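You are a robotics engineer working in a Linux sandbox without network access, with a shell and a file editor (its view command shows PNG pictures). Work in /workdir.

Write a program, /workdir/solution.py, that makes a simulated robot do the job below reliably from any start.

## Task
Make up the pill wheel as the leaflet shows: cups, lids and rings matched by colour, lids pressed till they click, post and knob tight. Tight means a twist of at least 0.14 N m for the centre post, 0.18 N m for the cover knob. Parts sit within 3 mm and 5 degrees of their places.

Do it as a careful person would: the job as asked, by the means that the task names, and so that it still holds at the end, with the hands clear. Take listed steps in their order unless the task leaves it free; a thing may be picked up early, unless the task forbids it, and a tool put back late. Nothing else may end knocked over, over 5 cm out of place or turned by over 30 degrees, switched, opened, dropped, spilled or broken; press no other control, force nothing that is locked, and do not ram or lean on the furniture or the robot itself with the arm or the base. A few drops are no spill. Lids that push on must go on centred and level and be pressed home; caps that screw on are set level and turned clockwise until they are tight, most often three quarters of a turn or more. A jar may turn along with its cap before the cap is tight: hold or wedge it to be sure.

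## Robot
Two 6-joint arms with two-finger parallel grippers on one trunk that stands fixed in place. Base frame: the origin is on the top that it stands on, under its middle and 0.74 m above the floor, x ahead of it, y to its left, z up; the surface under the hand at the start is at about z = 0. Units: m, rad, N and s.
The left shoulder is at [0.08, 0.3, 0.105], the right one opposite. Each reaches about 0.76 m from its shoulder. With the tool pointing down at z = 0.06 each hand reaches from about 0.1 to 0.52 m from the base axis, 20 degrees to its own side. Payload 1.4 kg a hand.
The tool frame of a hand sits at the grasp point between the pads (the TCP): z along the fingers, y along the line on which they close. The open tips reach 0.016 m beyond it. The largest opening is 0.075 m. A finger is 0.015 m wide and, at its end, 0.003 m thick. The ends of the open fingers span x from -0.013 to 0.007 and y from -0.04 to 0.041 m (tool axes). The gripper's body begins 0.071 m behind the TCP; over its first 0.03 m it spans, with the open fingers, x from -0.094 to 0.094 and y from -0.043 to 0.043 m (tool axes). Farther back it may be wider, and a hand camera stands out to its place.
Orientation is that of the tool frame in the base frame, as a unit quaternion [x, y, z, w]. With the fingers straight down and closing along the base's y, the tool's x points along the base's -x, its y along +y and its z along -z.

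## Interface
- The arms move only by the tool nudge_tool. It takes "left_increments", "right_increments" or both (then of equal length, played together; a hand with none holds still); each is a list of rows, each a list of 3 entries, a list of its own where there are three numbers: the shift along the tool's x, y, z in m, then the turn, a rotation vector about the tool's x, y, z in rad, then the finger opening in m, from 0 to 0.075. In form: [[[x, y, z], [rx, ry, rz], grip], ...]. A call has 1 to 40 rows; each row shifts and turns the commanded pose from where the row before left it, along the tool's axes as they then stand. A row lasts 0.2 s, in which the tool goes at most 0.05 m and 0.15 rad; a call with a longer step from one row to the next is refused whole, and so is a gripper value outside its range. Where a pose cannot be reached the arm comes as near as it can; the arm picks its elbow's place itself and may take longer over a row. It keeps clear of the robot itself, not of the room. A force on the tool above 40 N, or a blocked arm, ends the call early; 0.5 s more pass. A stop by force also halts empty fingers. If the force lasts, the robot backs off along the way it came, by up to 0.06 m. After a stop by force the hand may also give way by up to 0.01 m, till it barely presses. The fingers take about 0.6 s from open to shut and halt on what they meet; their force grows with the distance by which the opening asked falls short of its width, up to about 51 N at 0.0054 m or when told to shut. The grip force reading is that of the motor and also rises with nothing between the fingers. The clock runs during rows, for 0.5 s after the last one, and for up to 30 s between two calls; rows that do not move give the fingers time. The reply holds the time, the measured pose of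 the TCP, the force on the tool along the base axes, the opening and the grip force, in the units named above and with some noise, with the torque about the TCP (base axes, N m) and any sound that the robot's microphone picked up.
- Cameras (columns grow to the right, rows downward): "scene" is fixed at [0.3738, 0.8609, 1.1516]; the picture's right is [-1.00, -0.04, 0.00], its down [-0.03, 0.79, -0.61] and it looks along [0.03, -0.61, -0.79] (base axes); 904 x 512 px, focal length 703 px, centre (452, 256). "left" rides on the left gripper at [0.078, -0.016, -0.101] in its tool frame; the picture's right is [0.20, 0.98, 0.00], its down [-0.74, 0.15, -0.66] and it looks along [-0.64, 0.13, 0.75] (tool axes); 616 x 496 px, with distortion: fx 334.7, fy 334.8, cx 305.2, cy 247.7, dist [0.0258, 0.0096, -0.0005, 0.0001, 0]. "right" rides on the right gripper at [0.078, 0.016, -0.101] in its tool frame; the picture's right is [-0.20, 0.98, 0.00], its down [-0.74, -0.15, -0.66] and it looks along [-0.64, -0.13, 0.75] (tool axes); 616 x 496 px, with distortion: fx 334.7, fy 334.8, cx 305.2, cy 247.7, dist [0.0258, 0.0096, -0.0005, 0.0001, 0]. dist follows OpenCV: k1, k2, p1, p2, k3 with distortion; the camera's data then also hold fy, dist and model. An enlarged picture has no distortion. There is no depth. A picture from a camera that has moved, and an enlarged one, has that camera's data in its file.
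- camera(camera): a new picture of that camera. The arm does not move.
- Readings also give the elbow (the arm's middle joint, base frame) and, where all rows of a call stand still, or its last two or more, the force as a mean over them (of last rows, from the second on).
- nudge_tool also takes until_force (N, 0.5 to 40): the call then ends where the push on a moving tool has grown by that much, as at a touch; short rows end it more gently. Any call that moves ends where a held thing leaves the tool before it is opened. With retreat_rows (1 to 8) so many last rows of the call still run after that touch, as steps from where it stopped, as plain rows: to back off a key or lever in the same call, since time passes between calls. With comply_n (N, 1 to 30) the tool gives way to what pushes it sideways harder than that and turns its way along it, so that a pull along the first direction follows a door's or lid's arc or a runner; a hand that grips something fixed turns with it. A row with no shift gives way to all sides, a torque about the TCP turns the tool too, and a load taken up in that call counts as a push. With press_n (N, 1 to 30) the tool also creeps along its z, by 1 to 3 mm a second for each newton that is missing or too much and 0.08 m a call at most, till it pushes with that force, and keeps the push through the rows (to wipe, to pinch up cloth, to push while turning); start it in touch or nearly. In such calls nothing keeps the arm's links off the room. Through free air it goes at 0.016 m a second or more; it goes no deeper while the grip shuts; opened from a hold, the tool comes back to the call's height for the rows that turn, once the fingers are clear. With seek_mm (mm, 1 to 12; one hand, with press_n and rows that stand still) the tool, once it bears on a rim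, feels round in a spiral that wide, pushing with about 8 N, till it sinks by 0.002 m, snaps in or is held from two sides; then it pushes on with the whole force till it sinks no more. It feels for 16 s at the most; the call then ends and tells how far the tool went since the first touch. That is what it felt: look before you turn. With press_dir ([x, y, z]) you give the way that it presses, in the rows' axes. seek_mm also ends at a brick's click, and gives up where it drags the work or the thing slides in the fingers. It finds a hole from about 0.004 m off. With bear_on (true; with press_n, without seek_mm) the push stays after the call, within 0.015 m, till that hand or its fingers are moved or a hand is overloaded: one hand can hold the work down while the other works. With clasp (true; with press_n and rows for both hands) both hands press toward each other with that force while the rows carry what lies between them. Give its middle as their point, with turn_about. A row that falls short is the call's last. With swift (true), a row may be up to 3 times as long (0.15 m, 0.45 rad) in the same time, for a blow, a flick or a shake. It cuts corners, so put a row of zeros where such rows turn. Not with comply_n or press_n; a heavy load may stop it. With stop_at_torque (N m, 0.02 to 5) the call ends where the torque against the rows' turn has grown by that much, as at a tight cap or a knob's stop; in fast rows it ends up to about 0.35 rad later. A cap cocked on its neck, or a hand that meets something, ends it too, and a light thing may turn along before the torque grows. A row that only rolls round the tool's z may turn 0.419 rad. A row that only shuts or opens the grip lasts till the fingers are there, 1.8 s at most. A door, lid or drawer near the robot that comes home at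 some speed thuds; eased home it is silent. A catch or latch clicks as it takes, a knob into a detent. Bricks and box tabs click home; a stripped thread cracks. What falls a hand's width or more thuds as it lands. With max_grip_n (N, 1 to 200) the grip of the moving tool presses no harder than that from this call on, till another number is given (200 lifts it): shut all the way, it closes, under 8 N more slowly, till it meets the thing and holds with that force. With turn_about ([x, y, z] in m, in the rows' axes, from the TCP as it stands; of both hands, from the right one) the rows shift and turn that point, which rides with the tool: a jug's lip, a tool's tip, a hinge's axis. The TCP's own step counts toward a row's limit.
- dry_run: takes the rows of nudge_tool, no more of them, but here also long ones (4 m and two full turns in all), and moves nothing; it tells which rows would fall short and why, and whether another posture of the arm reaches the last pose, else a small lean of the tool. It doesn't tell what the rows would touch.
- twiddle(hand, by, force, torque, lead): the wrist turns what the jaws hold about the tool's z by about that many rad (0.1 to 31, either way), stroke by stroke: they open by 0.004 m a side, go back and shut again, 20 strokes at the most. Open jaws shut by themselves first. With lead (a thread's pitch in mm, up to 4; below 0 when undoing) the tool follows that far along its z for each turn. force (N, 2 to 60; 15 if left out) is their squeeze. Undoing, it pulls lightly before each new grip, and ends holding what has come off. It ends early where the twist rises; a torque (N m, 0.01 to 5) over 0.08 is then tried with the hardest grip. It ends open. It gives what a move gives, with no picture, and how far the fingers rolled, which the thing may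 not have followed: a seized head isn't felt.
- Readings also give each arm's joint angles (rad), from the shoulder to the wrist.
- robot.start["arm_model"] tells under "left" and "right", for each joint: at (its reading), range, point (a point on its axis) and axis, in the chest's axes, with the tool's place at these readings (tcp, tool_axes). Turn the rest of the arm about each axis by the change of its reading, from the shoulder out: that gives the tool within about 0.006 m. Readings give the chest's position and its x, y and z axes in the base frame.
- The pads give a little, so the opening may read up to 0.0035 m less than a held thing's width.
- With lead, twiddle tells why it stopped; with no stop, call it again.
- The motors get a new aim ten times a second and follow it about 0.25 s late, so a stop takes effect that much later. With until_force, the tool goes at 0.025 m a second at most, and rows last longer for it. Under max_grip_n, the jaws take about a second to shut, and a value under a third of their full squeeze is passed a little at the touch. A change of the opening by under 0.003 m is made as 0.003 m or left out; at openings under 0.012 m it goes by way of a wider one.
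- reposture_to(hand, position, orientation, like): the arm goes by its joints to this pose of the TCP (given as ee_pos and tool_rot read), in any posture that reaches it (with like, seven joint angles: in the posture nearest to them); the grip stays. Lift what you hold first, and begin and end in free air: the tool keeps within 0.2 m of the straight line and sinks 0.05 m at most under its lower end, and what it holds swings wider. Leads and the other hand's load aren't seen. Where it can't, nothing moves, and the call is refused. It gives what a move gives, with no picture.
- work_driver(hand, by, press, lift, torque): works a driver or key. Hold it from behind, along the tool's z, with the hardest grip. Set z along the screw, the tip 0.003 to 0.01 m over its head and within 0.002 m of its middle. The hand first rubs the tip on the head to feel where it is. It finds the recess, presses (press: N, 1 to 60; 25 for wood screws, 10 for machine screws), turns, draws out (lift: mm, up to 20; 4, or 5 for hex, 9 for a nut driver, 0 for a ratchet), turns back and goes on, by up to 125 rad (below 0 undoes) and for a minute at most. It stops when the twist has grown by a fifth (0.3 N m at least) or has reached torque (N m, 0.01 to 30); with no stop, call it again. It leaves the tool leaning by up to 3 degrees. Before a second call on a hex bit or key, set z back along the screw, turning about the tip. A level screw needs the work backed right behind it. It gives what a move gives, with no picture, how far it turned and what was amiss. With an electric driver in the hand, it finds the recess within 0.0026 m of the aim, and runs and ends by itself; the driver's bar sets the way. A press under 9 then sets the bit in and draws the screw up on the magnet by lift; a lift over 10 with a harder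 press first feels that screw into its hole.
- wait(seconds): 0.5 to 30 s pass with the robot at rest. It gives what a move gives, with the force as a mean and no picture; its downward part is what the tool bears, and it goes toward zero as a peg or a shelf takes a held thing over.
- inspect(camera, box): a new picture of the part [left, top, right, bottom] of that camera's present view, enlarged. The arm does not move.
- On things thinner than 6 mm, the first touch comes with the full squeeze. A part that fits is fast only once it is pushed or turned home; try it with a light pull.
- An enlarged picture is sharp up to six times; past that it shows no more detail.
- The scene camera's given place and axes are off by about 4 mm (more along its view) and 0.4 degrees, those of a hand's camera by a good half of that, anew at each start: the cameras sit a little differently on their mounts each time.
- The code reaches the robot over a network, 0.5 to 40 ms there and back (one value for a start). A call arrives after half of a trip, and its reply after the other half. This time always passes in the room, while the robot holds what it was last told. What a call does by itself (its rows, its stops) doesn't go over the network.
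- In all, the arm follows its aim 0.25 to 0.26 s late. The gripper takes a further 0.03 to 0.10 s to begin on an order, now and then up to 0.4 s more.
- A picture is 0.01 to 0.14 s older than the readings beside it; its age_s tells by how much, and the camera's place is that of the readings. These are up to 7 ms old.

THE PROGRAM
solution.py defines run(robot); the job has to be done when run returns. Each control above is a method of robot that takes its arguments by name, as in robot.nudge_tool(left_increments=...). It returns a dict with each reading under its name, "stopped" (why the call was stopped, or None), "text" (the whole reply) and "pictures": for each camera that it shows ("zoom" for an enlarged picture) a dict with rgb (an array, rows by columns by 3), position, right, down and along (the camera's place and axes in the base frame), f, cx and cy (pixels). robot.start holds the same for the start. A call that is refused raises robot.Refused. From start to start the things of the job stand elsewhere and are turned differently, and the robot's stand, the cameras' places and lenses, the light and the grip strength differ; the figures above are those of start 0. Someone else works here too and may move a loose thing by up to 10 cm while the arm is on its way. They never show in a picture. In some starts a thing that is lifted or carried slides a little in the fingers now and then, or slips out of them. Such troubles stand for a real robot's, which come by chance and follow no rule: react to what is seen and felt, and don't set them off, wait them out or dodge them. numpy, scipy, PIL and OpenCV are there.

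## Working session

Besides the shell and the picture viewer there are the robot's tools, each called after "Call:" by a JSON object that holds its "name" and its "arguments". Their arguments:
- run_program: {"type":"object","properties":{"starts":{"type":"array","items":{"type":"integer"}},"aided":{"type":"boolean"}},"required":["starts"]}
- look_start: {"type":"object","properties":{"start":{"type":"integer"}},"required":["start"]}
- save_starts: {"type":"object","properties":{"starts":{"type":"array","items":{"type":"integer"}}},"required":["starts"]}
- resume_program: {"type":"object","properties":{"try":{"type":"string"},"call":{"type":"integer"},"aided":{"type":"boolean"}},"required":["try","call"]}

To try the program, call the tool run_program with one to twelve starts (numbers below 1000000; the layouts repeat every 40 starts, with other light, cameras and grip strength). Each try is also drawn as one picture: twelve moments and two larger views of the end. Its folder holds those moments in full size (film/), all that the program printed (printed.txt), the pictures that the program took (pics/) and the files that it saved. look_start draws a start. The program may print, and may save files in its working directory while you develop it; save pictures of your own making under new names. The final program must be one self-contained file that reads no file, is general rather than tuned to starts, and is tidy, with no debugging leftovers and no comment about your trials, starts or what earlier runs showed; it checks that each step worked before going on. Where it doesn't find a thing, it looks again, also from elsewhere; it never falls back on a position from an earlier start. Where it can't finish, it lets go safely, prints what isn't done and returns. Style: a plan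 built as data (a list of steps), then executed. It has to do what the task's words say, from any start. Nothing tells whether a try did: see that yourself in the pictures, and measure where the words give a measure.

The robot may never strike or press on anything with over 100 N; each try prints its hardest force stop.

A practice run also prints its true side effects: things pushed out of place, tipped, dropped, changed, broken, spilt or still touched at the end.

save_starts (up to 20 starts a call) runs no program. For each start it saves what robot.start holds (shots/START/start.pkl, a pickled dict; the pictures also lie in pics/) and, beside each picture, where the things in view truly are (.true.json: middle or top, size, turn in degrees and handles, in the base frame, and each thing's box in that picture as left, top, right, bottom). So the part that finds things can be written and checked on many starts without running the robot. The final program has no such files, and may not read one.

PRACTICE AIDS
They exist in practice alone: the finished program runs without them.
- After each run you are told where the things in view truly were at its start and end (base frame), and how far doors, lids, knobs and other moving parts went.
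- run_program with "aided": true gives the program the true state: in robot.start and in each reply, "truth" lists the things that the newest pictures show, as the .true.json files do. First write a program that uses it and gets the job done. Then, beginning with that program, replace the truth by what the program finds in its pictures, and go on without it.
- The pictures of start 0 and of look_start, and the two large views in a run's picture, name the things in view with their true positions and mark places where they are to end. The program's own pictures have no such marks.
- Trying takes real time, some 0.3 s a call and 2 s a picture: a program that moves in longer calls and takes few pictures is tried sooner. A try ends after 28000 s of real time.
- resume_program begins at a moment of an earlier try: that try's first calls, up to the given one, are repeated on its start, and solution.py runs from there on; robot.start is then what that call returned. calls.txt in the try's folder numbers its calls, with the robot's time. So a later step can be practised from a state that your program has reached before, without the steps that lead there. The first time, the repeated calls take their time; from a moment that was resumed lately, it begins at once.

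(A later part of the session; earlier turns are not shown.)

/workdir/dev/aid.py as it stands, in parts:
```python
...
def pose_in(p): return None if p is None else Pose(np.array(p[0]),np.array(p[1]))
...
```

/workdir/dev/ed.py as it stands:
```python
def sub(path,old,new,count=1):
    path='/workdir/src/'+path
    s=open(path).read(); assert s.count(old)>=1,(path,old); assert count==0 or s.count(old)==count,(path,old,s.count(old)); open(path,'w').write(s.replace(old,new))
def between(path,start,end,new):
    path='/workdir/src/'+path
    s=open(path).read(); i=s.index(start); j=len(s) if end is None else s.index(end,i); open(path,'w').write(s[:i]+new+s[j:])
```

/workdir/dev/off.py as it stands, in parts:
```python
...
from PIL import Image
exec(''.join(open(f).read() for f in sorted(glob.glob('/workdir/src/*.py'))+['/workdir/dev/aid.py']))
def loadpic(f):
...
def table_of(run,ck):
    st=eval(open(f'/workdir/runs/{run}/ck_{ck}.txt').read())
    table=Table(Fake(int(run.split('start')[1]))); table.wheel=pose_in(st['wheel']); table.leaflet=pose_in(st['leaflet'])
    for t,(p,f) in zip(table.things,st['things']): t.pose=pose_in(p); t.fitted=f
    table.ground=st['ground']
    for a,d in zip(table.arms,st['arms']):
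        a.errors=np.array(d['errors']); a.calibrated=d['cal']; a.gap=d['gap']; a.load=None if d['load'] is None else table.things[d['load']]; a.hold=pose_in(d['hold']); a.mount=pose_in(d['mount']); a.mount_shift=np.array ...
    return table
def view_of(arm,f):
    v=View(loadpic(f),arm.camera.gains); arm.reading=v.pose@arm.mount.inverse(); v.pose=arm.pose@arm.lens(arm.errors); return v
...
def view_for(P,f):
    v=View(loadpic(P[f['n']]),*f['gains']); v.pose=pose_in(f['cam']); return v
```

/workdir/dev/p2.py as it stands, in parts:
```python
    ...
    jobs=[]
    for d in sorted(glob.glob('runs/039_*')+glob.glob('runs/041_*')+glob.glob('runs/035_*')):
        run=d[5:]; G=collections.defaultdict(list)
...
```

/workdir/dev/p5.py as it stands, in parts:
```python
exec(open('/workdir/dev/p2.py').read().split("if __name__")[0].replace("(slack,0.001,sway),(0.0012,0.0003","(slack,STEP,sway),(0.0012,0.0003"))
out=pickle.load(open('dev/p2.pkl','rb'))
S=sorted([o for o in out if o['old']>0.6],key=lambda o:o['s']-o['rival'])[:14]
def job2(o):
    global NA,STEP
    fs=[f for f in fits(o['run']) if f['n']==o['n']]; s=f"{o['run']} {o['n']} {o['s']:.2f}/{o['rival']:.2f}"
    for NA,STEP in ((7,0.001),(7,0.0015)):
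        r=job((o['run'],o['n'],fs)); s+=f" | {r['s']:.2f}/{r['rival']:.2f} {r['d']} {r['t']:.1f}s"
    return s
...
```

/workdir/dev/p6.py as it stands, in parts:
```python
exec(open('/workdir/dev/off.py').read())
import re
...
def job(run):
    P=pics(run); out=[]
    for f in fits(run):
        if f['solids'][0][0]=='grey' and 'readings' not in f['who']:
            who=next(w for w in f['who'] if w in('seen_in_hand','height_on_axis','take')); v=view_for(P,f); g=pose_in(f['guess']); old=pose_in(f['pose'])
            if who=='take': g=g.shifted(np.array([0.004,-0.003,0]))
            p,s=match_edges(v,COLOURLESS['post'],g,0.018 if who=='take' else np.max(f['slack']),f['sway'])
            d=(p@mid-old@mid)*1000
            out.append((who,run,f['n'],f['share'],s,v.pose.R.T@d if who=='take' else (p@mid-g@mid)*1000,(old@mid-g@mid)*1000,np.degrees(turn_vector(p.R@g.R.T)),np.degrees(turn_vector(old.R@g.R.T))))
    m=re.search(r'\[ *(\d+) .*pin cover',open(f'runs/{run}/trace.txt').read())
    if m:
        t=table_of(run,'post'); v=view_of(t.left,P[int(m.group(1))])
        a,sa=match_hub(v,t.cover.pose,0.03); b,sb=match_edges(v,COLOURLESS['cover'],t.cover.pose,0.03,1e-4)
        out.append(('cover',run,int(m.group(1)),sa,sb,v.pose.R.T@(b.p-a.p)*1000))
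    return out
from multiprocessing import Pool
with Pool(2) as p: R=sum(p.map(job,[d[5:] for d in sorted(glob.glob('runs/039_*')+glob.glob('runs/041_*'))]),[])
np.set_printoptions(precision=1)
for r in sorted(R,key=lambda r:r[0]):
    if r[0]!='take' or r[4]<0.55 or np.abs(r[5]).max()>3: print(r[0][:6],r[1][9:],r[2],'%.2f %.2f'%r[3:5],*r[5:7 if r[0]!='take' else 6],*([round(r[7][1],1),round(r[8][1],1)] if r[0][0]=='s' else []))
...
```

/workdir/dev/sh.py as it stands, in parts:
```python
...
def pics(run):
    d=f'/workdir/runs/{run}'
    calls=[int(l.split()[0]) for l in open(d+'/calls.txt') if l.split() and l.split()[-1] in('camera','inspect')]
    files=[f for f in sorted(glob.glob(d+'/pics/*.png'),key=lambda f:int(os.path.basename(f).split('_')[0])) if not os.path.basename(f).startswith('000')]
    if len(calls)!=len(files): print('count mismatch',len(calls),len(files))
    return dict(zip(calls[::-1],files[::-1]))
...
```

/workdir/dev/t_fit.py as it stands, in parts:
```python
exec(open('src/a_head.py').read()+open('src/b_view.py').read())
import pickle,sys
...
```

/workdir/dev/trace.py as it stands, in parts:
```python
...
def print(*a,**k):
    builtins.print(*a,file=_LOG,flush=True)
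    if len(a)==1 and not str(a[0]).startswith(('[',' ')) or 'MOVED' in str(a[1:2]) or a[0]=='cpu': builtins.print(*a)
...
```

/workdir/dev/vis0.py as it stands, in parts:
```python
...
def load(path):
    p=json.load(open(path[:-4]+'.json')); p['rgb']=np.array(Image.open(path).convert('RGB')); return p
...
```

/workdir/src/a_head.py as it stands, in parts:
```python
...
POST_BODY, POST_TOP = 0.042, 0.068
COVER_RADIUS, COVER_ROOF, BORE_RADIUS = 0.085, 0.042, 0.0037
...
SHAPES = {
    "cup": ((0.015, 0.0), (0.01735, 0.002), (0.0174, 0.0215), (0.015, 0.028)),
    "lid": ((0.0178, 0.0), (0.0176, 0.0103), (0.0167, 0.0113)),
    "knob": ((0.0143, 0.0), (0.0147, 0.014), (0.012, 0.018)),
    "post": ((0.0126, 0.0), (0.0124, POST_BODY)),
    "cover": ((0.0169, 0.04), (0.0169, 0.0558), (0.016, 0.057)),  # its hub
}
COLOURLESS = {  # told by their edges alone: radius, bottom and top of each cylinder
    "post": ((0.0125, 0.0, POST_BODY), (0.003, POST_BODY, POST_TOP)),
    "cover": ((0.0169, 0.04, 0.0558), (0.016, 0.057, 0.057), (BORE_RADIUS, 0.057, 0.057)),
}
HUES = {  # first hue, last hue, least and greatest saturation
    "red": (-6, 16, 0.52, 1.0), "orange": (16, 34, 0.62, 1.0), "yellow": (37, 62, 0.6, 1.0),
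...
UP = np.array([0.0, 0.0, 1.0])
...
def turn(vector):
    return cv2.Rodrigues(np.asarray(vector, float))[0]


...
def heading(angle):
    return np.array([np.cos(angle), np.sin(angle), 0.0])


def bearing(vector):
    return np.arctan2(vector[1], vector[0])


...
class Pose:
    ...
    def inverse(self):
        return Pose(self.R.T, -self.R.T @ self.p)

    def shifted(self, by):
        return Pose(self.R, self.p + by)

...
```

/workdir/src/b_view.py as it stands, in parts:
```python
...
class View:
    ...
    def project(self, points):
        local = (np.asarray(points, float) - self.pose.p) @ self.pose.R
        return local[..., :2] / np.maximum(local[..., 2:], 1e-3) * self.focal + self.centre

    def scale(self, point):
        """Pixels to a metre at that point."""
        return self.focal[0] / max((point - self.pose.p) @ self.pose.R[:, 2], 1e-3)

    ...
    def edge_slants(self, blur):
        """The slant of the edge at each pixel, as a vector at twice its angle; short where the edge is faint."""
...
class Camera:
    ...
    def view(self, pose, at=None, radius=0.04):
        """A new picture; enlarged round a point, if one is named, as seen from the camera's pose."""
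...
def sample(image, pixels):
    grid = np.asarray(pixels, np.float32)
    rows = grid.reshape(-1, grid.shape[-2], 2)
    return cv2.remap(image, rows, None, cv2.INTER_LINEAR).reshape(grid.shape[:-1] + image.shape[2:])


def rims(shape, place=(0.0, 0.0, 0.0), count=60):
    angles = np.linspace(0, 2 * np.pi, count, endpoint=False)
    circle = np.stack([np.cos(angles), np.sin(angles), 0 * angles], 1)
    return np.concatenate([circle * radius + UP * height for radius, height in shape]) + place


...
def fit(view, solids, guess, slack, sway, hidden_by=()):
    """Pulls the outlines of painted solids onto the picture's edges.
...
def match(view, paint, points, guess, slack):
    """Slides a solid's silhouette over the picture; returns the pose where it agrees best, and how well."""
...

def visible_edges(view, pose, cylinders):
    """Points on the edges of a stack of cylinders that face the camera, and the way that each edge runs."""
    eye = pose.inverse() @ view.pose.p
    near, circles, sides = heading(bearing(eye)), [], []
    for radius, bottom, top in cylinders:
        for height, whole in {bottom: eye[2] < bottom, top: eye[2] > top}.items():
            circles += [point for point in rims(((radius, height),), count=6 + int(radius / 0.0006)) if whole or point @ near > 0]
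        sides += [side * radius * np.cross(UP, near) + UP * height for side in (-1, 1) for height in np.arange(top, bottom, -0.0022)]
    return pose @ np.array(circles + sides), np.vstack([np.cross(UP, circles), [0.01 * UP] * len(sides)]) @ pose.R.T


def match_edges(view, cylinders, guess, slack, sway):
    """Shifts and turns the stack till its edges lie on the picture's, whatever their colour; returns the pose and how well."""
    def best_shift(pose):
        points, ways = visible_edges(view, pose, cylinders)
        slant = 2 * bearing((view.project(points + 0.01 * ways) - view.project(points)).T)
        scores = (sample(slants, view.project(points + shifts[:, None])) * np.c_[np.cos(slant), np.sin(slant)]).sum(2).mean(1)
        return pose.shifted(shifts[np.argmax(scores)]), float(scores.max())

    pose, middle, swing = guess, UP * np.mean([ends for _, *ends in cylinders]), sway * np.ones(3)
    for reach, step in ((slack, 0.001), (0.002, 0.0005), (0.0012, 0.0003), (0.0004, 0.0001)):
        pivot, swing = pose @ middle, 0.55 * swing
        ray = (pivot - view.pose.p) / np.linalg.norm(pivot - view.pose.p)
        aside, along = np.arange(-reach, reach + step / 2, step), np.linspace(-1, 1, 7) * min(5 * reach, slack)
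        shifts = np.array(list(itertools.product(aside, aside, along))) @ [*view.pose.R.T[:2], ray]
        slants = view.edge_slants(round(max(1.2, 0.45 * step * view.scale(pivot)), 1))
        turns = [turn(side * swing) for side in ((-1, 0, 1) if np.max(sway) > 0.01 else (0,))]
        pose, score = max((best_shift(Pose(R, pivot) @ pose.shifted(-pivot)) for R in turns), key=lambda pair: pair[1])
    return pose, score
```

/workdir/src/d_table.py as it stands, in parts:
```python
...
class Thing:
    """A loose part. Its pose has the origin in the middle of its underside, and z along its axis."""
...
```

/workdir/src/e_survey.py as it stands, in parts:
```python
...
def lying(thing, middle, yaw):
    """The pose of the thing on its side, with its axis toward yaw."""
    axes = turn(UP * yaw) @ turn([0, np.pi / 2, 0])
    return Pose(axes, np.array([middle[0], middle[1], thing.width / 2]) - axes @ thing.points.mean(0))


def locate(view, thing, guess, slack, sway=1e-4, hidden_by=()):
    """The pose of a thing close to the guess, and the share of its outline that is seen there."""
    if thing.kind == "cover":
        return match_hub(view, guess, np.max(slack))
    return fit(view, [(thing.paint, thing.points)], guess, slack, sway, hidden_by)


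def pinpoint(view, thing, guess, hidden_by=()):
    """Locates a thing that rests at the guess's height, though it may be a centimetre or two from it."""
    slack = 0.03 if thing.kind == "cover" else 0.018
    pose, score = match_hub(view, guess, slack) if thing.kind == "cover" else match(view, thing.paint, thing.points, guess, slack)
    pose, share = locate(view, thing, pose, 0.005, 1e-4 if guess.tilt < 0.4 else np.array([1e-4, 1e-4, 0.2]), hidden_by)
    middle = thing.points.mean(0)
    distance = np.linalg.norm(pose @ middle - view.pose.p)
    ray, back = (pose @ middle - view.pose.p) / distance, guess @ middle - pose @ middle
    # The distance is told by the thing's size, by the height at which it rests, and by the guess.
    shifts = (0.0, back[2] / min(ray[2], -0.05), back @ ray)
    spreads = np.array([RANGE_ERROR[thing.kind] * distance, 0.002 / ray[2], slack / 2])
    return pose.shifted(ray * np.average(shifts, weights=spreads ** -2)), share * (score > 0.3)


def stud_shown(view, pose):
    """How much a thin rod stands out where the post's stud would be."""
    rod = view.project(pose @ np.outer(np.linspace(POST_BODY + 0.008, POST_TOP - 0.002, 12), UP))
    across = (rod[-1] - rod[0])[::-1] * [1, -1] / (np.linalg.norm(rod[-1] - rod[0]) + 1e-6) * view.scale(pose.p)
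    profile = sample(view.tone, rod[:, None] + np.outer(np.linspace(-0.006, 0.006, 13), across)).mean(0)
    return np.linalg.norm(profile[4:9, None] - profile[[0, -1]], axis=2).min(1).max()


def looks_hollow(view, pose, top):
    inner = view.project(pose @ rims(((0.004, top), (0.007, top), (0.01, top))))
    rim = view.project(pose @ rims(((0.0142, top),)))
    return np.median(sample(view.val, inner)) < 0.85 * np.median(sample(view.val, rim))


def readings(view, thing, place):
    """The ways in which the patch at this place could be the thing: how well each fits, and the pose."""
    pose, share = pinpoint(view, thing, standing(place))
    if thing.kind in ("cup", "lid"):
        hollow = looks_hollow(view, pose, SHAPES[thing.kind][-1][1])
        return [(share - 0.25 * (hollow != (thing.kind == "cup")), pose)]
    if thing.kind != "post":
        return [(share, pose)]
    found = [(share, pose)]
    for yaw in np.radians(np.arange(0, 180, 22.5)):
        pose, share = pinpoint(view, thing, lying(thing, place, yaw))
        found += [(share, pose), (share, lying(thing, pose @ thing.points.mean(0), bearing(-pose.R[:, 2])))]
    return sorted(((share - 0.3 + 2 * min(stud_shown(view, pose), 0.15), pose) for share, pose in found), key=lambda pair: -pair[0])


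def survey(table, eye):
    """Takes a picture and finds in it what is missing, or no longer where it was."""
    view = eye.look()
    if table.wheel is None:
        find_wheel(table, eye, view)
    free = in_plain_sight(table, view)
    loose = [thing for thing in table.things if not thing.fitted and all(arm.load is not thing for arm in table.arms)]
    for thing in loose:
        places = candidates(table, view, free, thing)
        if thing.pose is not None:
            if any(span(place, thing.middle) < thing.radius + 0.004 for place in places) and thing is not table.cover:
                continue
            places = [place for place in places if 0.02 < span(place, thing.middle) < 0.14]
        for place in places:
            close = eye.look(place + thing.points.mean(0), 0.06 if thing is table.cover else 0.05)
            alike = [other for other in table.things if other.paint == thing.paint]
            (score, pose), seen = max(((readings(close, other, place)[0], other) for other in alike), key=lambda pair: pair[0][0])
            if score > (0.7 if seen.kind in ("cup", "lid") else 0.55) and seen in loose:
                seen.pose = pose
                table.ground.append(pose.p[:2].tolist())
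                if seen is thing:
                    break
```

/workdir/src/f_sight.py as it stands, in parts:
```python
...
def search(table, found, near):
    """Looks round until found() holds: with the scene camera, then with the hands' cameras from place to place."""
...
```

```bash
cd /workdir && python - <<'E'
import sys; sys.path.insert(0,'dev')
from ed import *
s=open('src/b_view.py').read(); i=s.index('def visible_edges')
s=s[:i]+'''def visible_edges(view, pose, profile):
    """Points on the edges of those faces of a turned part that look toward the camera, and the way that each edge runs."""
    eye = pose.inverse() @ view.pose.p
    flank, circles, sides = np.cross(UP, heading(bearing(eye))), [], []
    for face in zip(profile, profile[1:]):
        (lower, bottom), (upper, top) = face
        for radius, height in face:
            out = rims(((1.0, 0.0),), count=int(245 * radius ** 0.5))
            circle = out * radius + UP * height
            circles.append(circle[((eye - circle) * (out * (top - bottom) + UP * (lower - upper))).sum(1) > 0])
        sides += [side * upper * flank + UP * height for side in (-1, 1) for height in np.arange(bottom + 0.002, top, 0.002)]
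    circles = np.unique(np.vstack(circles), axis=0)
    return pose @ np.vstack([circles, sides]), np.vstack([np.cross(UP, circles), [0.01 * UP] * len(sides)]) @ pose.R.T


def match_edges(view, profile, guess, slack, sway):
    """Shifts and turns a part till its edges lie on the picture's, whatever their colour; returns the pose and how well."""
    def best_shift(pose):
        points, ways = visible_edges(view, pose, profile)
        slant = 2 * bearing((view.project(points + 0.01 * ways) - view.project(points)).T)
        scores = (sample(slants, view.project(points + shifts[:, None])) * np.c_[np.cos(slant), np.sin(slant)]).sum(2).mean(1)
        best = np.argmax(scores - 0.012 * np.square((pivot + shifts - guess @ middle) / slack).sum(1))
        return pose.shifted(shifts[best]), float(scores[best])

    pose, middle, swing = guess, UP * np.mean(profile, 0)[1], sway * np.ones(3)
    for reach, step in ((np.max(slack), 0.001), (0.002, 0.0005), (0.0012, 0.0003), (0.0004, 0.0001)):
        pivot, swing = pose @ middle, 0.55 * swing
        ray = (pivot - view.pose.p) / np.linalg.norm(pivot - view.pose.p)
        aside, along = np.arange(-reach, reach + step / 2, step), np.linspace(-1, 1, 7) * min(5 * reach, np.max(slack))
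        shifts = np.array(list(itertools.product(aside, aside, along))) @ [*view.pose.R.T[:2], ray]
        slants = view.edge_slants(round(max(1.2, 0.45 * step * view.scale(pivot)), 1))
        turns = [turn(side * swing) for side in ((-1, 0, 1) if np.max(sway) > 0.01 else (0,))]
        pose, score = max((best_shift(Pose(R, pivot) @ pose.shifted(-pivot)) for R in turns), key=lambda pair: pair[1])
    return pose, score


'''
open('src/b_view.py','w').write(s)
between('a_head.py','COLOURLESS = {','HUES = {  #','''COLOURLESS = {  # told by their edges alone, those of bore and stud included
    "post": ((0.0, 0.0), *SHAPES["post"], (0.003, POST_BODY), (0.003, POST_TOP), (0.0, POST_TOP)),
    "cover": (*SHAPES["cover"], (BORE_RADIUS, 0.057)),
}
''')
E
grep -n -A5 "^COLOURLESS" src/a_head.py
sed -i "s/(p@mid-g@mid)\*1000,(old@mid-g@mid)\*1000/(p@mid-g@mid*(who[0]=='h'))*1000,(old@mid-g@mid*(who[0]=='h'))*1000/" dev/p6.py
python - <<'E'
s=open('/workdir/dev/p6.py').read(); s=s[:s.index('for r in sorted(R')]+'''
for r in R:
    if r[0]=='cover': print(r[1][9:],'%.2f %.2f'%r[3:5],r[5],end=' | ')
print()
for r in R:
    if r[0][0]=='h': print('%.2f %.1f %.1f/%.1f'%(r[4],np.hypot(*r[5][:2]),r[5][2],r[6][2]),end=' | ')
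print()
for a,b in zip(R,R[1:]):
    if a[0]==b[0]=='seen_in_hand' and b[2]-a[2]<8: print(a[1][9:],'%.2f %.2f'%(a[4],b[4]),a[5],a[6],'new',b[5]-a[5],'%.1f'%(b[7][1]-a[7][1]),'old',b[6]-a[6],'%.1f'%(b[8][1]-a[8][1]))
T=[r for r in R if r[0]=='take' and r[3]>0]; print(np.sort([r[4] for r in T])[:8]*100,np.sort([r[5][2] for r in T]))
'''
open('/workdir/dev/p6.py','w').write(s)
E
OMP_NUM_THREADS=1 python dev/p6.py
```

```text
34:COLOURLESS = {  # told by their edges alone, those of bore and stud included
35-    "post": ((0.0, 0.0), *SHAPES["post"], (0.003, POST_BODY), (0.003, POST_TOP), (0.0, POST_TOP)),
36-    "cover": (*SHAPES["cover"], (BORE_RADIUS, 0.057)),
37-}
38-HUES = {  # first hue, last hue, least and greatest saturation
39-    "red": (-6, 16, 0.52, 1.0), "orange": (16, 34, 0.62, 1.0), "yellow": (37, 62, 0.6, 1.0),
2011 0.84 0.84 [ 0.1  0.3 -0.6] | 2013 0.77 0.80 [-0.   0.1 -0.1] | 2015 0.70 0.56 [ 2.5 -6.4 17. ] | 2017 0.82 0.83 [-0.  -0.1  0. ] | 2018 0.90 0.90 [-0.1  0.2 -0.5] | 2020 0.89 0.88 [ 0.   0.3 -0.6] | 2021 0.90 0.91 [-0.1 -0.3  0.6] | 2024 0.81 0.84 [ 0.1 -0.  -0. ] | 2025 0.75 0.78 [-0.   0.3 -0.6] | 2027 0.88 0.87 [ 0. -0. -0.] | 2028 0.93 0.93 [-0.1 -0.  -0. ] | 2029 0.13 0.13 [33.4 16.6 31.1] | 3007 0.78 0.77 [-0.1 -0.  -0. ] | 3030 0.94 0.94 [0. 0. 0.] | 3039 0.73 0.75 [ 0.   0.3 -0.6] | 
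0.60 3.0 -0.0/4.3 | 0.67 3.4 -4.1/0.1 | 0.64 2.3 1.9/5.0 | 0.66 0.8 -2.0/-1.2 | 0.58 2.0 6.2/4.7 | 0.68 2.2 -4.2/-1.2 | 0.61 3.3 -0.6/4.4 | 0.72 1.9 -3.6/-0.7 | 0.56 2.4 7.5/4.5 | 0.69 3.0 -5.3/-1.6 | 0.55 1.5 5.7/4.3 | 0.67 1.7 -3.8/-1.3 | 0.62 2.1 2.5/5.1 | 0.68 1.9 -3.6/-0.5 | 0.66 1.9 1.7/4.4 | 0.59 1.9 1.0/-0.3 | 0.60 3.1 0.1/4.4 | 0.60 2.1 0.8/-1.0 | 0.56 2.2 6.9/4.8 | 0.66 1.2 -3.4/-1.6 | 0.61 2.7 1.8/4.6 | 0.62 1.6 1.2/0.1 | 0.71 2.1 1.8/4.7 | 0.62 1.8 1.1/-0.9 | 0.62 2.5 0.6/4.3 | 0.61 2.7 -4.7/-0.6 | 0.64 2.5 1.1/4.8 | 0.68 2.5 0.3/4.1 | 0.61 1.8 1.0/-0.5 | 0.70 2.1 1.1/4.1 | 0.63 1.5 -3.1/-1.2 | 
2011 0.63 0.62 [ 1.3  0.4 19.5] [ 2.4 -0.3 18.1] new [-1.2  0.1  0.9] -1.1 old [ 1.9  0.2 -4. ] -0.2
2011 0.62 0.60 [-1.3  0.9 18.9] [-0.8 -0.3 18.2] new [-0.  -0.2 -0.3] -0.3 old [ 2.4  0.3 -3.5] -2.9
2013 0.62 0.65 [-0.7  0.3 18.5] [ 1.8 -0.2 15.2] new [-1.1 -0.   1.6] 0.3 old [ 1.1  0.2 -2. ] -0.8
2015 0.60 0.56 [ 1.3  0.7 15. ] [ 2.3  0.  12.9] new [-2.3  0.2  1.9] -2.4 old [ 0.3  0.  -0.3] -1.3
2017 0.60 0.56 [-0.4  1.  20.9] [ 3.5 -0.1 14.6] new [ 2.8 -1.  -4.8] -3.2 old [ 0.3  0.  -0.4] -0.2
2018 0.65 0.62 [-1.7 -0.1 17.9] [-0.2 -0.2 15.5] new [-0.9  0.   0.8] -2.0 old [ 0.   0.  -0.4] -0.9
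2020 0.60 0.54 [ 2.7  0.  15. ] [ 1.5  0.  14.9] new [-2.6  0.3  1.9] -2.5 old [ 0.3  0.1 -0.4] -0.6
2021 0.60 0.60 [ 1.2  0.4 22.2] [ 4.8 -0.2 15.7] new [ 0.7 -0.3 -1.6] -1.2 old [-3.2  0.2  5.3] 2.3
2021 0.64 0.65 [ 1.   0.3 18.2] [ 1.7 -0.  15.8] new [-1.2  0.2  0.7] -1.8 old [0.2 0.2 0.2] -1.2
2024 0.66 0.70 [ 0.9  0.1 18.8] [ 3.2 -0.1 15.9] new [-0.1  0.3  0.5] 0.0 old [-0.6 -0.2 -1.6] 4.3
2025 0.58 0.63 [-0.4  0.2 18.9] [ 2.5  0.  15. ] new [-1.   0.3  1.6] 0.5 old [ 0.5 -0.  -0.7] -0.4
2027 0.58 0.58 [-0.2  0.8 20.9] [ 4.2  0.  14.9] new [ 1.2 -0.2 -0.7] 1.2 old [ 0.1 -0.1  0.4] -1.2
2028 0.67 0.69 [ 2.5  0.4 17.8] [ 5.2 -0.  13.3] new [ 1.4 -0.5 -3. ] -2.9 old [-1.9 -0.1  0.9] 4.4
2029 0.69 0.69 [ 1.1 -0.3 15.8] [ 0.1  0.  15.9] new [-1.7  0.1  1.1] -2.7 old [ 0.1  0.  -0.2] -0.0
3007 0.57 0.62 [ 2.7  0.5 18.1] [ 3.9 -0.  15.4] new [-3.   0.3  2.8] -2.9 old [-0.   0.  -0.1] -0.7
3030 0.61 0.61 [ 4.   0.8 16.7] [ 4.8  0.3 12.4] new [-2.4  0.3  2.4] -1.9 old [-0.6  0.1  2.7] -1.9
3039 0.62 0.62 [ 3.1 -0.1 15.5] [ 2.3 -0.2 15.3] new [-3.2  0.2  2.5] -2.9 old [-0.3  0.   0.3] 0.1
[51.8 53.9 54.6 55.9 57.5 58.3 58.5 58.6] [-8.7 -7.2 -6.5 -5.9 -5.9 -5.5 -5.3 -4.7 -4.3 -3.7 -3.6 -3.5 -2.5 -2.4 -2.3 -1.8 -1.7 -1.6 -1.2 -0.9 -0.7  0.5  0.6  0.6  1.2  1.4  1.7  1.9  1.9  2.2  2.3  2.7  2.9
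  3.4  3.5  3.9  4.   4.9  7.2 11.5]
```

```bash
cd /workdir && python - <<'E'
import sys; sys.path.insert(0,'dev')
from ed import *
sub('b_view.py','''        best = np.argmax(scores - 0.012 * np.square((pivot + shifts - guess @ middle) / slack).sum(1))
        return pose.shifted(shifts[best]), float(scores[best])
''','''        return pose.shifted(shifts[np.argmax(scores)]), float(scores.max())
''')
sub('b_view.py','((np.max(slack), 0.001), (0.002','((slack, 0.001), (0.002')
sub('b_view.py','min(5 * reach, np.max(slack))','min(5 * reach, slack)')
between('e_survey.py','def locate(','    middle = thing.points.mean(0)\n    distance','''def locate(view, thing, guess, slack, sway=1e-4, hidden_by=()):
    """The pose of a thing close to the guess, and the share of its outline that is seen there."""
    if thing.kind == "cover":
        return match_edges(view, COLOURLESS["cover"], guess, np.max(slack), 0.0)
    return fit(view, [(thing.paint, thing.points)], guess, slack, sway, hidden_by)


def pinpoint(view, thing, guess, hidden_by=()):
    """Locates a thing that rests at the guess's height, though it may be a centimetre or two from it."""
    slack, sway = 0.03 if thing.kind == "cover" else 0.018, np.array([1e-4, 1e-4, 1e-4 if guess.tilt < 0.4 else 0.22])
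    if thing.kind in COLOURLESS:
        pose, share = match_edges(view, COLOURLESS[thing.kind], guess, slack, sway)
    else:
        pose, score = match(view, thing.paint, thing.points, guess, slack)
        pose, share = locate(view, thing, pose, 0.005, sway, hidden_by) if score > 0.3 else (guess, 0.0)
''')
sub('e_survey.py',', share * (score > 0.3)',', share')
between('e_survey.py','def stud_shown','def looks_hollow','')
between('e_survey.py','''    found = [(share, pose)]
''','def survey','''    found = [pinpoint(view, thing, lying(thing, place, yaw))[::-1] for yaw in np.radians(np.arange(0, 360, 22.5))]
    return sorted(found + [(share, pose)], key=lambda pair: -pair[0])


''')
E
sed -n '/^def locate/,/^def survey/p' src/e_survey.py
cat > dev/p7.py <<'E'
src=open('/workdir/dev/off.py').read().replace("exec(''.join(open(f).read()","exec(''.join(open(f).read().replace('0.45 * step','BL * step').replace('(slack, 0.001)','(slack, ST)')"); exec(src)
import re,time
post=Thing('post','grey'); mid=post.points.mean(0)
out=pickle.load(open('dev/p2.pkl','rb'))
S=sorted([o for o in out if o['old']>0.6],key=lambda o:o['s']-o['rival'])[:12]+sorted([o for o in out if o['s']<0.5 and o['old']<0.5],key=lambda o:-o['s'])[:6]
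CF=((0.45,0.001),(0.45,0.0015),(0.7,0.001),(0.6,0.0015))
def job(o):
    global BL,ST
    if isinstance(o,str):
        m=re.search(r'\[ *(\d+) .*pin cover',open(f'runs/{o}/trace.txt').read())
        if not m: return ''
        t=table_of(o,'post'); v=view_of(t.left,pics(o)[int(m.group(1))]); s=o
        for BL,ST in CF:
            p,sc=pinpoint(v,t.cover,t.cover.pose); s+=f" | {sc:.2f} {(p.p-t.cover.pose.p)*1000}"
        return s
    v=view_for(pics(o['run']),o['f']); s=f"{o['run']} {o['n']}"
    for BL,ST in CF:
        t0=time.time(); R=readings(v,post,(pose_in(o['f']['guess'])@mid)*[1,1,0]); sc,best=R[0]
        s+=f" | {sc:.2f}/{max(x for x,p in R if p.R[:,2]@best.R[:,2]<0.5):.2f} {np.degrees(bearing(best.R[:,2])):.0f} {time.time()-t0:.1f}s"
    return s
np.set_printoptions(precision=0)
from multiprocessing import Pool
with Pool(2) as p: print('\n'.join(p.map(job,S+[d[5:] for d in sorted(glob.glob('runs/039_*')+glob.glob('runs/041_*'))],1)))
E
OMP_NUM_THREADS=1 python dev/p7.py
```

```text
def locate(view, thing, guess, slack, sway=1e-4, hidden_by=()):
    """The pose of a thing close to the guess, and the share of its outline that is seen there."""
    if thing.kind == "cover":
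        return match_edges(view, COLOURLESS["cover"], guess, np.max(slack), 0.0)
    return fit(view, [(thing.paint, thing.points)], guess, slack, sway, hidden_by)


def pinpoint(view, thing, guess, hidden_by=()):
    """Locates a thing that rests at the guess's height, though it may be a centimetre or two from it."""
    slack, sway = 0.03 if thing.kind == "cover" else 0.018, np.array([1e-4, 1e-4, 1e-4 if guess.tilt < 0.4 else 0.22])
    if thing.kind in COLOURLESS:
        pose, share = match_edges(view, COLOURLESS[thing.kind], guess, slack, sway)
    else:
        pose, score = match(view, thing.paint, thing.points, guess, slack)
        pose, share = locate(view, thing, pose, 0.005, sway, hidden_by) if score > 0.3 else (guess, 0.0)
    middle = thing.points.mean(0)
    distance = np.linalg.norm(pose @ middle - view.pose.p)
    ray, back = (pose @ middle - view.pose.p) / distance, guess @ middle - pose @ middle
    # The distance is told by the thing's size, by the height at which it rests, and by the guess.
    shifts = (0.0, back[2] / min(ray[2], -0.05), back @ ray)
    spreads = np.array([RANGE_ERROR[thing.kind] * distance, 0.002 / ray[2], slack / 2])
    return pose.shifted(ray * np.average(shifts, weights=spreads ** -2)), share


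def looks_hollow(view, pose, top):
    inner = view.project(pose @ rims(((0.004, top), (0.007, top), (0.01, top))))
    rim = view.project(pose @ rims(((0.0142, top),)))
    return np.median(sample(view.val, inner)) < 0.85 * np.median(sample(view.val, rim))


def readings(view, thing, place):
    """The ways in which the patch at this place could be the thing: how well each fits, and the pose."""
    pose, share = pinpoint(view, thing, standing(place))
    if thing.kind in ("cup", "lid"):
        hollow = looks_hollow(view, pose, SHAPES[thing.kind][-1][1])
        return [(share - 0.25 * (hollow != (thing.kind == "cup")), pose)]
    if thing.kind != "post":
        return [(share, pose)]
    found = [pinpoint(view, thing, lying(thing, place, yaw))[::-1] for yaw in np.radians(np.arange(0, 360, 22.5))]
    return sorted(found + [(share, pose)], key=lambda pair: -pair[0])


def survey(table, eye):
039_start2021 15 | 0.67/0.57 176 5.5s | 0.67/0.57 176 2.8s | 0.67/0.57 176 5.6s | 0.66/0.56 176 3.2s
039_start2025 147 | 0.61/0.44 154 5.8s | 0.61/0.43 154 2.9s | 0.60/0.43 154 6.1s | 0.61/0.43 154 3.5s
039_start2015 251 | 0.62/0.52 79 6.0s | 0.62/0.52 79 3.0s | 0.62/0.52 79 6.0s | 0.62/0.52 79 3.0s
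039_start2028 15 | 0.54/0.52 1 5.5s | 0.54/0.52 1 2.9s | 0.54/0.52 1 5.6s | 0.54/0.52 1 2.8s
041_start3030 149 | 0.44/0.41 127 6.1s | 0.45/0.41 127 3.0s | 0.45/0.41 127 6.6s | 0.45/0.41 127 3.4s
035_start2008 16 | 0.65/0.50 9 5.9s | 0.65/0.50 9 3.2s | 0.65/0.50 9 7.3s | 0.65/0.50 9 3.1s
039_start2024 118 | 0.56/0.54 70 6.2s | 0.54/0.53 -109 3.3s | 0.56/0.54 70 6.3s | 0.56/0.54 70 3.1s
035_start2000 15 | 0.70/0.56 63 6.2s | 0.70/0.55 63 2.9s | 0.70/0.56 63 5.9s | 0.70/0.55 63 2.9s
041_start3036 177 | 0.72/0.69 0 5.7s | 0.72/0.69 0 2.8s | 0.72/0.69 0 5.6s | 0.71/0.69 0 2.8s
035_start2012 162 | 0.69/0.54 -103 5.9s | 0.69/0.54 -103 2.9s | 0.69/0.54 -103 5.9s | 0.69/0.54 -103 3.0s
041_start3036 250 | 0.71/0.67 0 5.6s | 0.71/0.66 0 2.9s | 0.71/0.66 0 6.2s | 0.71/0.66 0 3.3s
039_start2013 159 | 0.64/0.44 3 5.8s | 0.64/0.45 3 3.1s | 0.64/0.45 3 5.9s | 0.64/0.45 3 3.4s
039_start2025 185 | 0.51/0.31 -5 5.7s | 0.50/0.31 -5 3.0s | 0.51/0.30 -5 6.2s | 0.51/0.31 -5 3.8s
039_start2025 186 | 0.47/0.39 -26 6.0s | 0.47/0.39 -26 3.2s | 0.47/0.39 -26 5.9s | 0.47/0.41 -26 2.8s
041_start3036 316 | 0.42/0.41 43 5.7s | 0.43/0.42 42 2.8s | 0.43/0.41 41 5.4s | 0.43/0.42 42 3.2s
039_start2011 18 | 0.41/0.38 90 5.5s | 0.41/0.37 90 2.8s | 0.41/0.38 90 5.5s | 0.41/0.37 90 3.3s
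041_start3036 226 | 0.44/0.40 -142 5.9s | 0.44/0.44 -142 2.6s | 0.44/0.44 -142 5.2s | 0.44/0.44 -142 2.6s
039_start2011 123 | 0.52/0.49 19 5.9s | 0.56/0.52 19 2.5s | 0.54/0.49 19 5.2s | 0.55/0.40 19 2.6s
039_start2011 | 0.84 [-1.  2.  2.] | 0.84 [-1.  2.  2.] | 0.84 [-1.  2.  2.] | 0.84 [-1.  2.  2.]
039_start2013 | 0.80 [-1. 18.  5.] | 0.80 [-1. 18.  5.] | 0.80 [-1. 18.  5.] | 0.80 [-1. 18.  5.]
039_start2015 | 0.56 [13. -0.  6.] | 0.56 [12. -0.  6.] | 0.56 [12. -0.  6.] | 0.58 [11. -2.  6.]
039_start2017 | 0.83 [1. 4. 1.] | 0.83 [1. 4. 1.] | 0.83 [1. 4. 1.] | 0.83 [1. 4. 1.]
039_start2018 | 0.90 [21.  7.  1.] | 0.90 [21.  7.  1.] | 0.90 [21.  7.  1.] | 0.90 [21.  7.  1.]
039_start2020 | 0.88 [-1.  3.  1.] | 0.88 [-1.  3.  1.] | 0.88 [-1.  3.  1.] | 0.88 [-1.  3.  1.]
039_start2021 | 0.91 [1. 2. 3.] | 0.91 [1. 2. 3.] | 0.91 [1. 2. 3.] | 0.91 [1. 2. 3.]
039_start2024 | 0.84 [-1.  6.  2.] | 0.84 [-1.  6.  2.] | 0.84 [-1.  6.  2.] | 0.84 [-1.  6.  2.]
039_start2025 | 0.78 [-1.  1.  2.] | 0.78 [-1.  1.  2.] | 0.78 [-1.  1.  2.] | 0.78 [-1.  1.  2.]
039_start2027 | 0.87 [ 1. -3.  6.] | 0.87 [ 1. -3.  6.] | 0.87 [ 1. -3.  6.] | 0.87 [ 1. -3.  6.]
039_start2028 | 0.93 [-0.  1.  1.] | 0.93 [-0.  1.  1.] | 0.93 [-0.  1.  1.] | 0.93 [-0.  1.  1.]
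039_start2029 | 0.13 [10. 13.  4.] | 0.14 [34.  8.  1.] | 0.13 [22.  3.  9.] | 0.14 [34.  8.  1.]

041_start3007 | 0.77 [-5.  3.  2.] | 0.77 [-5.  3.  2.] | 0.78 [-5.  2.  2.] | 0.77 [-5.  3.  2.]
041_start3030 | 0.94 [0. 4. 1.] | 0.94 [0. 4. 1.] | 0.94 [0. 4. 1.] | 0.94 [0. 4. 1.]

041_start3039 | 0.75 [1. 3. 3.] | 0.51 [22.  1.  1.] | 0.75 [1. 3. 3.] | 0.51 [22.  1.  1.]
```

```bash
cd /workdir && cat > dev/p8.py <<'E'
src=open('/workdir/dev/off.py').read().replace("exec(''.join(open(f).read()","exec(''.join(open(f).read().replace('0.45 * step','BL * step').replace('np.linspace(-1, 1, 7)','np.linspace(-1, 1, ND if reach>0.01 else 7)')"); exec(src)
import re,time
CF=((0.45,7),(0.45,13),(0.8,7),(0.8,13))
def job(o):
    global BL,ND
    m=re.search(r'\[ *(\d+) .*pin cover',open(f'runs/{o}/trace.txt').read())
    if not m: return ''
    t=table_of(o,'post'); v=view_of(t.left,pics(o)[int(m.group(1))]); s=o
    BL,ND=0.45,13; p0,s0=pinpoint(v,t.cover,t.cover.pose)
    if s0<0.3 or s0>0.86: return ''
    for BL,ND in CF:
        rng=np.random.default_rng(1)
        s+=' | '+' '.join('%.0f'%(100*x) for x in sorted(pinpoint(v,t.cover,p0.shifted(rng.uniform(-1,1,3)*[0.015,0.015,0.004]))[1] for _ in range(12))[::3])
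    return s
from multiprocessing import Pool
with Pool(2) as p: print('\n'.join(filter(None,p.map(job,[d[5:] for d in sorted(glob.glob('runs/039_*')+glob.glob('runs/041_*')+glob.glob('runs/035_*'))],1))))
E
OMP_NUM_THREADS=1 python dev/p8.py
cat > dev/p9.py <<'E'
exec(open('/workdir/dev/off.py').read())
out=pickle.load(open('dev/p2.pkl','rb'))
S=[o for o in out if o['s']>0.58 and o['f']['cam'][1][2]<0.6 and '3036' not in o['run']][::3]
V=[(view_for(pics(o['run']),o['f']),pose_in(o['pose'])) for o in S]; print(len(V))
def prof(r=0.0125,L=0.042,rs=0.003,T=0.068): return ((0,0),(r,0),(r,L),(rs,L),(rs,T),(0,T))
def ev(k): 
    R=[match_edges(v,prof(**k),p,0.003,np.array([0,0,0.03]) if p.tilt>1 else 0.0) for v,p in V]
    return f"{k} {np.mean([s for p,s in R if p.tilt>1]):.3f} {np.mean([s for p,s in R if p.tilt<1]):.3f} z {np.median([p.p[2] for p,s in R if p.tilt>1])*1000:.1f} {np.median([p.p[2] for p,s in R if p.tilt<1])*1000:.1f}"
from multiprocessing import Pool
with Pool(2) as p: print('\n'.join(p.map(ev,[{}]+[{'r':x} for x in(0.012,0.01225,0.01275,0.013)]+[{'rs':x} for x in(0.0026,0.0028,0.0032)]+[{'T':x} for x in(0.067,0.069)])))
E
OMP_NUM_THREADS=1 python dev/p9.py
```

```text
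29
{} 0.651 0.665 z 13.0 -3.0
{'r': 0.012} 0.615 0.642 z 16.0 3.3
{'r': 0.01225} 0.639 0.657 z 15.2 0.5
{'r': 0.01275} 0.647 0.669 z 11.5 -3.4
{'r': 0.013} 0.640 0.664 z 11.1 -6.1
{'rs': 0.0026} 0.663 0.675 z 13.6 -1.0
{'rs': 0.0028} 0.661 0.678 z 12.8 -2.2
{'rs': 0.0032} 0.635 0.640 z 12.9 -2.7
{'T': 0.067} 0.655 0.672 z 13.4 -1.8
{'T': 0.069} 0.641 0.652 z 12.7 -2.1multiprocessing.pool.RemoteTraceback: 
"""
Traceback (most recent call last):
  File "/workdir/dev/p8.py", line 9, in job
    BL,ND=0.45,13; p0,s0=pinpoint(v,t.cover,t.cover.pose)
                         ~~~~~~~~^^^^^^^^^^^^^^^^^^^^^^^^
  File "<string>", line 1012, in pinpoint
  File "<string>", line 391, in match_edges
  File "<string>", line 391, in <genexpr>
  File "<string>", line 380, in best_shift
  File "<string>", line 234, in sample
cv2.error: OpenCV(4.12.0) /io/opencv/modules/imgproc/src/imgwarp.cpp:1713: error: (-215:Assertion failed) dst.cols < SHRT_MAX && dst.rows < SHRT_MAX && src.cols < SHRT_MAX && src.rows < SHRT_MAX in function 'remap'

"""

The above exception was the direct cause of the following exception:

Traceback (most recent call last):
  File "/workdir/dev/p8.py", line 16, in <module>
    with Pool(2) as p: print('\n'.join(filter(None,p.map(job,[d[5:] for d in sorted(glob.glob('runs/039_*')+glob.glob('runs/041_*')+glob.glob('runs/035_*'))],1))))
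                                                   ~~~~~^^^^^^^^^^^^^^^^^^^^^^^^^^^^^^^^^^^^^^^^^^^^^^^^^^^^^^^^^^^^^^^^^^^^^^^^^^^^^^^^^^^^^^^^^^^^^^^^^^^^^^^^
cv2.error: OpenCV(4.12.0) /io/opencv/modules/imgproc/src/imgwarp.cpp:1713: error: (-215:Assertion failed) dst.cols < SHRT_MAX && dst.rows < SHRT_MAX && src.cols < SHRT_MAX && src.rows < SHRT_MAX in function 'remap'
```

```bash
cd /workdir && python - <<'E'
import sys; sys.path.insert(0,'dev')
from ed import *
sub('b_view.py','''        shifts = np.array(list(itertools.product(aside, aside, along))) @ [*view.pose.R.T[:2], ray]
''','''        grid = np.array(list(itertools.product(aside, aside, along)))
        shifts = grid[np.hypot(grid[:, 0], grid[:, 1]) < reach + step / 2] @ [*view.pose.R.T[:2], ray]
''')
sub('a_head.py','(0.003, POST_BODY), (0.003, POST_TOP)','(0.0027, POST_BODY), (0.0027, POST_TOP)')
E
sed -i 's/,13)/,11)/g; s/0.45,13;/0.45,11;/' dev/p8.py; OMP_NUM_THREADS=1 python dev/p8.py
```

```text
035_start1022 | 84 85 85 85 | 84 85 85 85 | 84 85 85 85 | 84 84 85 85
035_start1023 | 81 81 81 81 | 81 81 81 82 | 81 81 81 81 | 81 81 81 82
035_start1071 | 46 72 72 72 | 46 72 72 72 | 46 72 72 72 | 72 72 72 72
035_start2004 | 50 52 67 67 | 50 52 67 67 | 50 50 51 51 | 50 50 51 52
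035_start2005 | 49 78 78 78 | 49 78 78 78 | 49 78 78 78 | 78 78 78 78
039_start2011 | 84 84 84 84 | 84 84 84 84 | 83 84 84 84 | 84 84 84 84
039_start2013 | 80 80 80 80 | 80 80 80 80 | 80 80 80 80 | 80 80 80 80
039_start2015 | 54 58 58 70 | 54 58 58 70 | 52 56 58 58 | 52 54 56 58
039_start2017 | 83 83 84 84 | 83 83 84 84 | 83 83 84 84 | 83 83 83 84
039_start2024 | 84 84 84 84 | 84 84 84 84 | 84 84 84 84 | 84 84 84 84
039_start2025 | 49 78 78 78 | 78 78 78 78 | 78 78 78 78 | 78 78 78 78
041_start3007 | 77 77 77 78 | 77 77 77 78 | 77 77 77 78 | 77 77 77 78
041_start3039 | 74 75 75 75 | 74 75 75 75 | 51 51 51 52 | 51 51 51 52
```

```bash
cd /workdir && python - <<'E'
import sys; sys.path.insert(0,'dev')
from ed import *
s=open('src/b_view.py').read(); i=s.index('def match_edges')
s=s[:i]+'''def match_edges(view, profile, guess, slack, sway):
    """Shifts and turns a part till its edges lie on the picture's, whatever their colour; returns the pose and how well."""
    def best_shift(pose, reach, step, depths):
        aside = np.arange(-reach, reach + step / 2, step)
        grid = np.array(list(itertools.product(aside, aside, depths)))
        shifts = grid[np.hypot(grid[:, 0], grid[:, 1]) < reach + step / 2] @ [*view.pose.R.T[:2], sight_line(pose)]
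        points, ways = visible_edges(view, pose, profile)
        slant = 2 * bearing((view.project(points + 0.01 * ways) - view.project(points)).T)
        slants = view.edge_slants(round(max(1.2, 0.45 * step * view.scale(guess @ middle)), 1))
        scores = (sample(slants, view.project(points + shifts[:, None])) * np.c_[np.cos(slant), np.sin(slant)]).sum(2).mean(1)
        return pose.shifted(shifts[np.argmax(scores)]), float(scores.max())

    def best_turn(pose, part, *search):
        sides = (-1, 0, 1) if np.max(sway) > 0.01 else (0,)
        turned = [Pose(turn(np.full(3, side * part) * sway), pose @ middle) @ pose.shifted(-(pose @ middle)) for side in sides]
        return max((best_shift(option, *search) for option in turned), key=lambda pair: pair[1])

    def sight_line(pose):
        return (pose @ middle - view.pose.p) / np.linalg.norm(pose @ middle - view.pose.p)

    middle = UP * np.mean(profile, 0)[1]
    found = [best_turn(guess, 0.55, slack, 0.001, [depth]) for depth in np.linspace(-slack, slack, 7)]
    for part, step, kept in ((0.3, 0.0005, 3), (0.16, 0.0003, 1), (0.08, 0.0001, 1)):
        found = [best_turn(pose, part, 4 * step, step, np.linspace(-12, 12, 5) * step) for pose, _ in found]
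        found = sorted(found, key=lambda pair: -pair[1])[:kept]
    return found[0]


'''
open('src/b_view.py','w').write(s)
E
sed -i 's/^CF=.*/CF=((0.3,7),(0.45,7),(0.7,7))/' dev/p8.py; time OMP_NUM_THREADS=1 python dev/p8.py; sed -i 's/^CF=.*/CF=((0.45,0.001),)/; s/p.map(job,S+.*,1)/p.map(job,S,1)/' dev/p7.py; OMP_NUM_THREADS=1 python dev/p7.py
```

```text
035_start1022 | 84 85 85 85 | 84 85 85 85 | 84 85 85 85
035_start1023 | 81 81 81 81 | 81 81 81 81 | 81 81 81 82
035_start1071 | 72 72 72 72 | 72 72 72 72 | 72 72 72 72
035_start2004 | 67 67 67 67 | 67 67 67 67 | 67 67 67 67
035_start2005 | 78 78 78 78 | 78 78 78 78 | 78 78 78 78
035_start2009 | 93 93 94 94 | 93 93 94 94 | 93 93 94 94
039_start2011 | 83 84 84 84 | 83 84 84 84 | 83 84 84 84
039_start2013 | 80 80 80 80 | 80 80 80 80 | 80 80 80 80
039_start2015 | 70 70 70 70 | 70 70 70 70 | 69 70 70 70
039_start2017 | 83 83 84 84 | 83 83 84 84 | 83 83 83 84
039_start2024 | 84 84 84 84 | 84 84 84 84 | 84 84 84 84
039_start2025 | 78 78 78 78 | 78 78 78 78 | 78 78 78 78
041_start3007 | 77 77 78 78 | 77 77 78 78 | 77 77 78 78
041_start3039 | 74 75 75 75 | 74 75 75 75 | 74 75 75 75
039_start2021 15 | 0.67/0.57 176 5.3s
039_start2025 147 | 0.63/0.46 154 5.3s
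039_start2015 251 | 0.65/0.53 80 5.4s
039_start2028 15 | 0.54/0.53 1 5.1s
041_start3030 149 | 0.44/0.42 127 4.8s
035_start2008 16 | 0.65/0.51 10 4.8s
039_start2024 118 | 0.57/0.53 70 4.7s
035_start2000 15 | 0.71/0.54 63 5.0s
041_start3036 177 | 0.76/0.72 0 5.0s
035_start2012 162 | 0.70/0.55 -103 5.4s
041_start3036 250 | 0.74/0.69 0 5.3s
039_start2013 159 | 0.62/0.47 3 5.7s
039_start2025 185 | 0.55/0.32 -5 5.3s
039_start2025 186 | 0.46/0.39 -26 5.5s
041_start3036 316 | 0.43/0.41 -134 5.5s
039_start2011 18 | 0.42/0.37 90 5.4s
041_start3036 226 | 0.37/0.33 38 5.5s
039_start2011 123 | 0.46/0.44 16 5.5s
real	0m51.716s
user	1m38.989s
sys	0m2.418s
```

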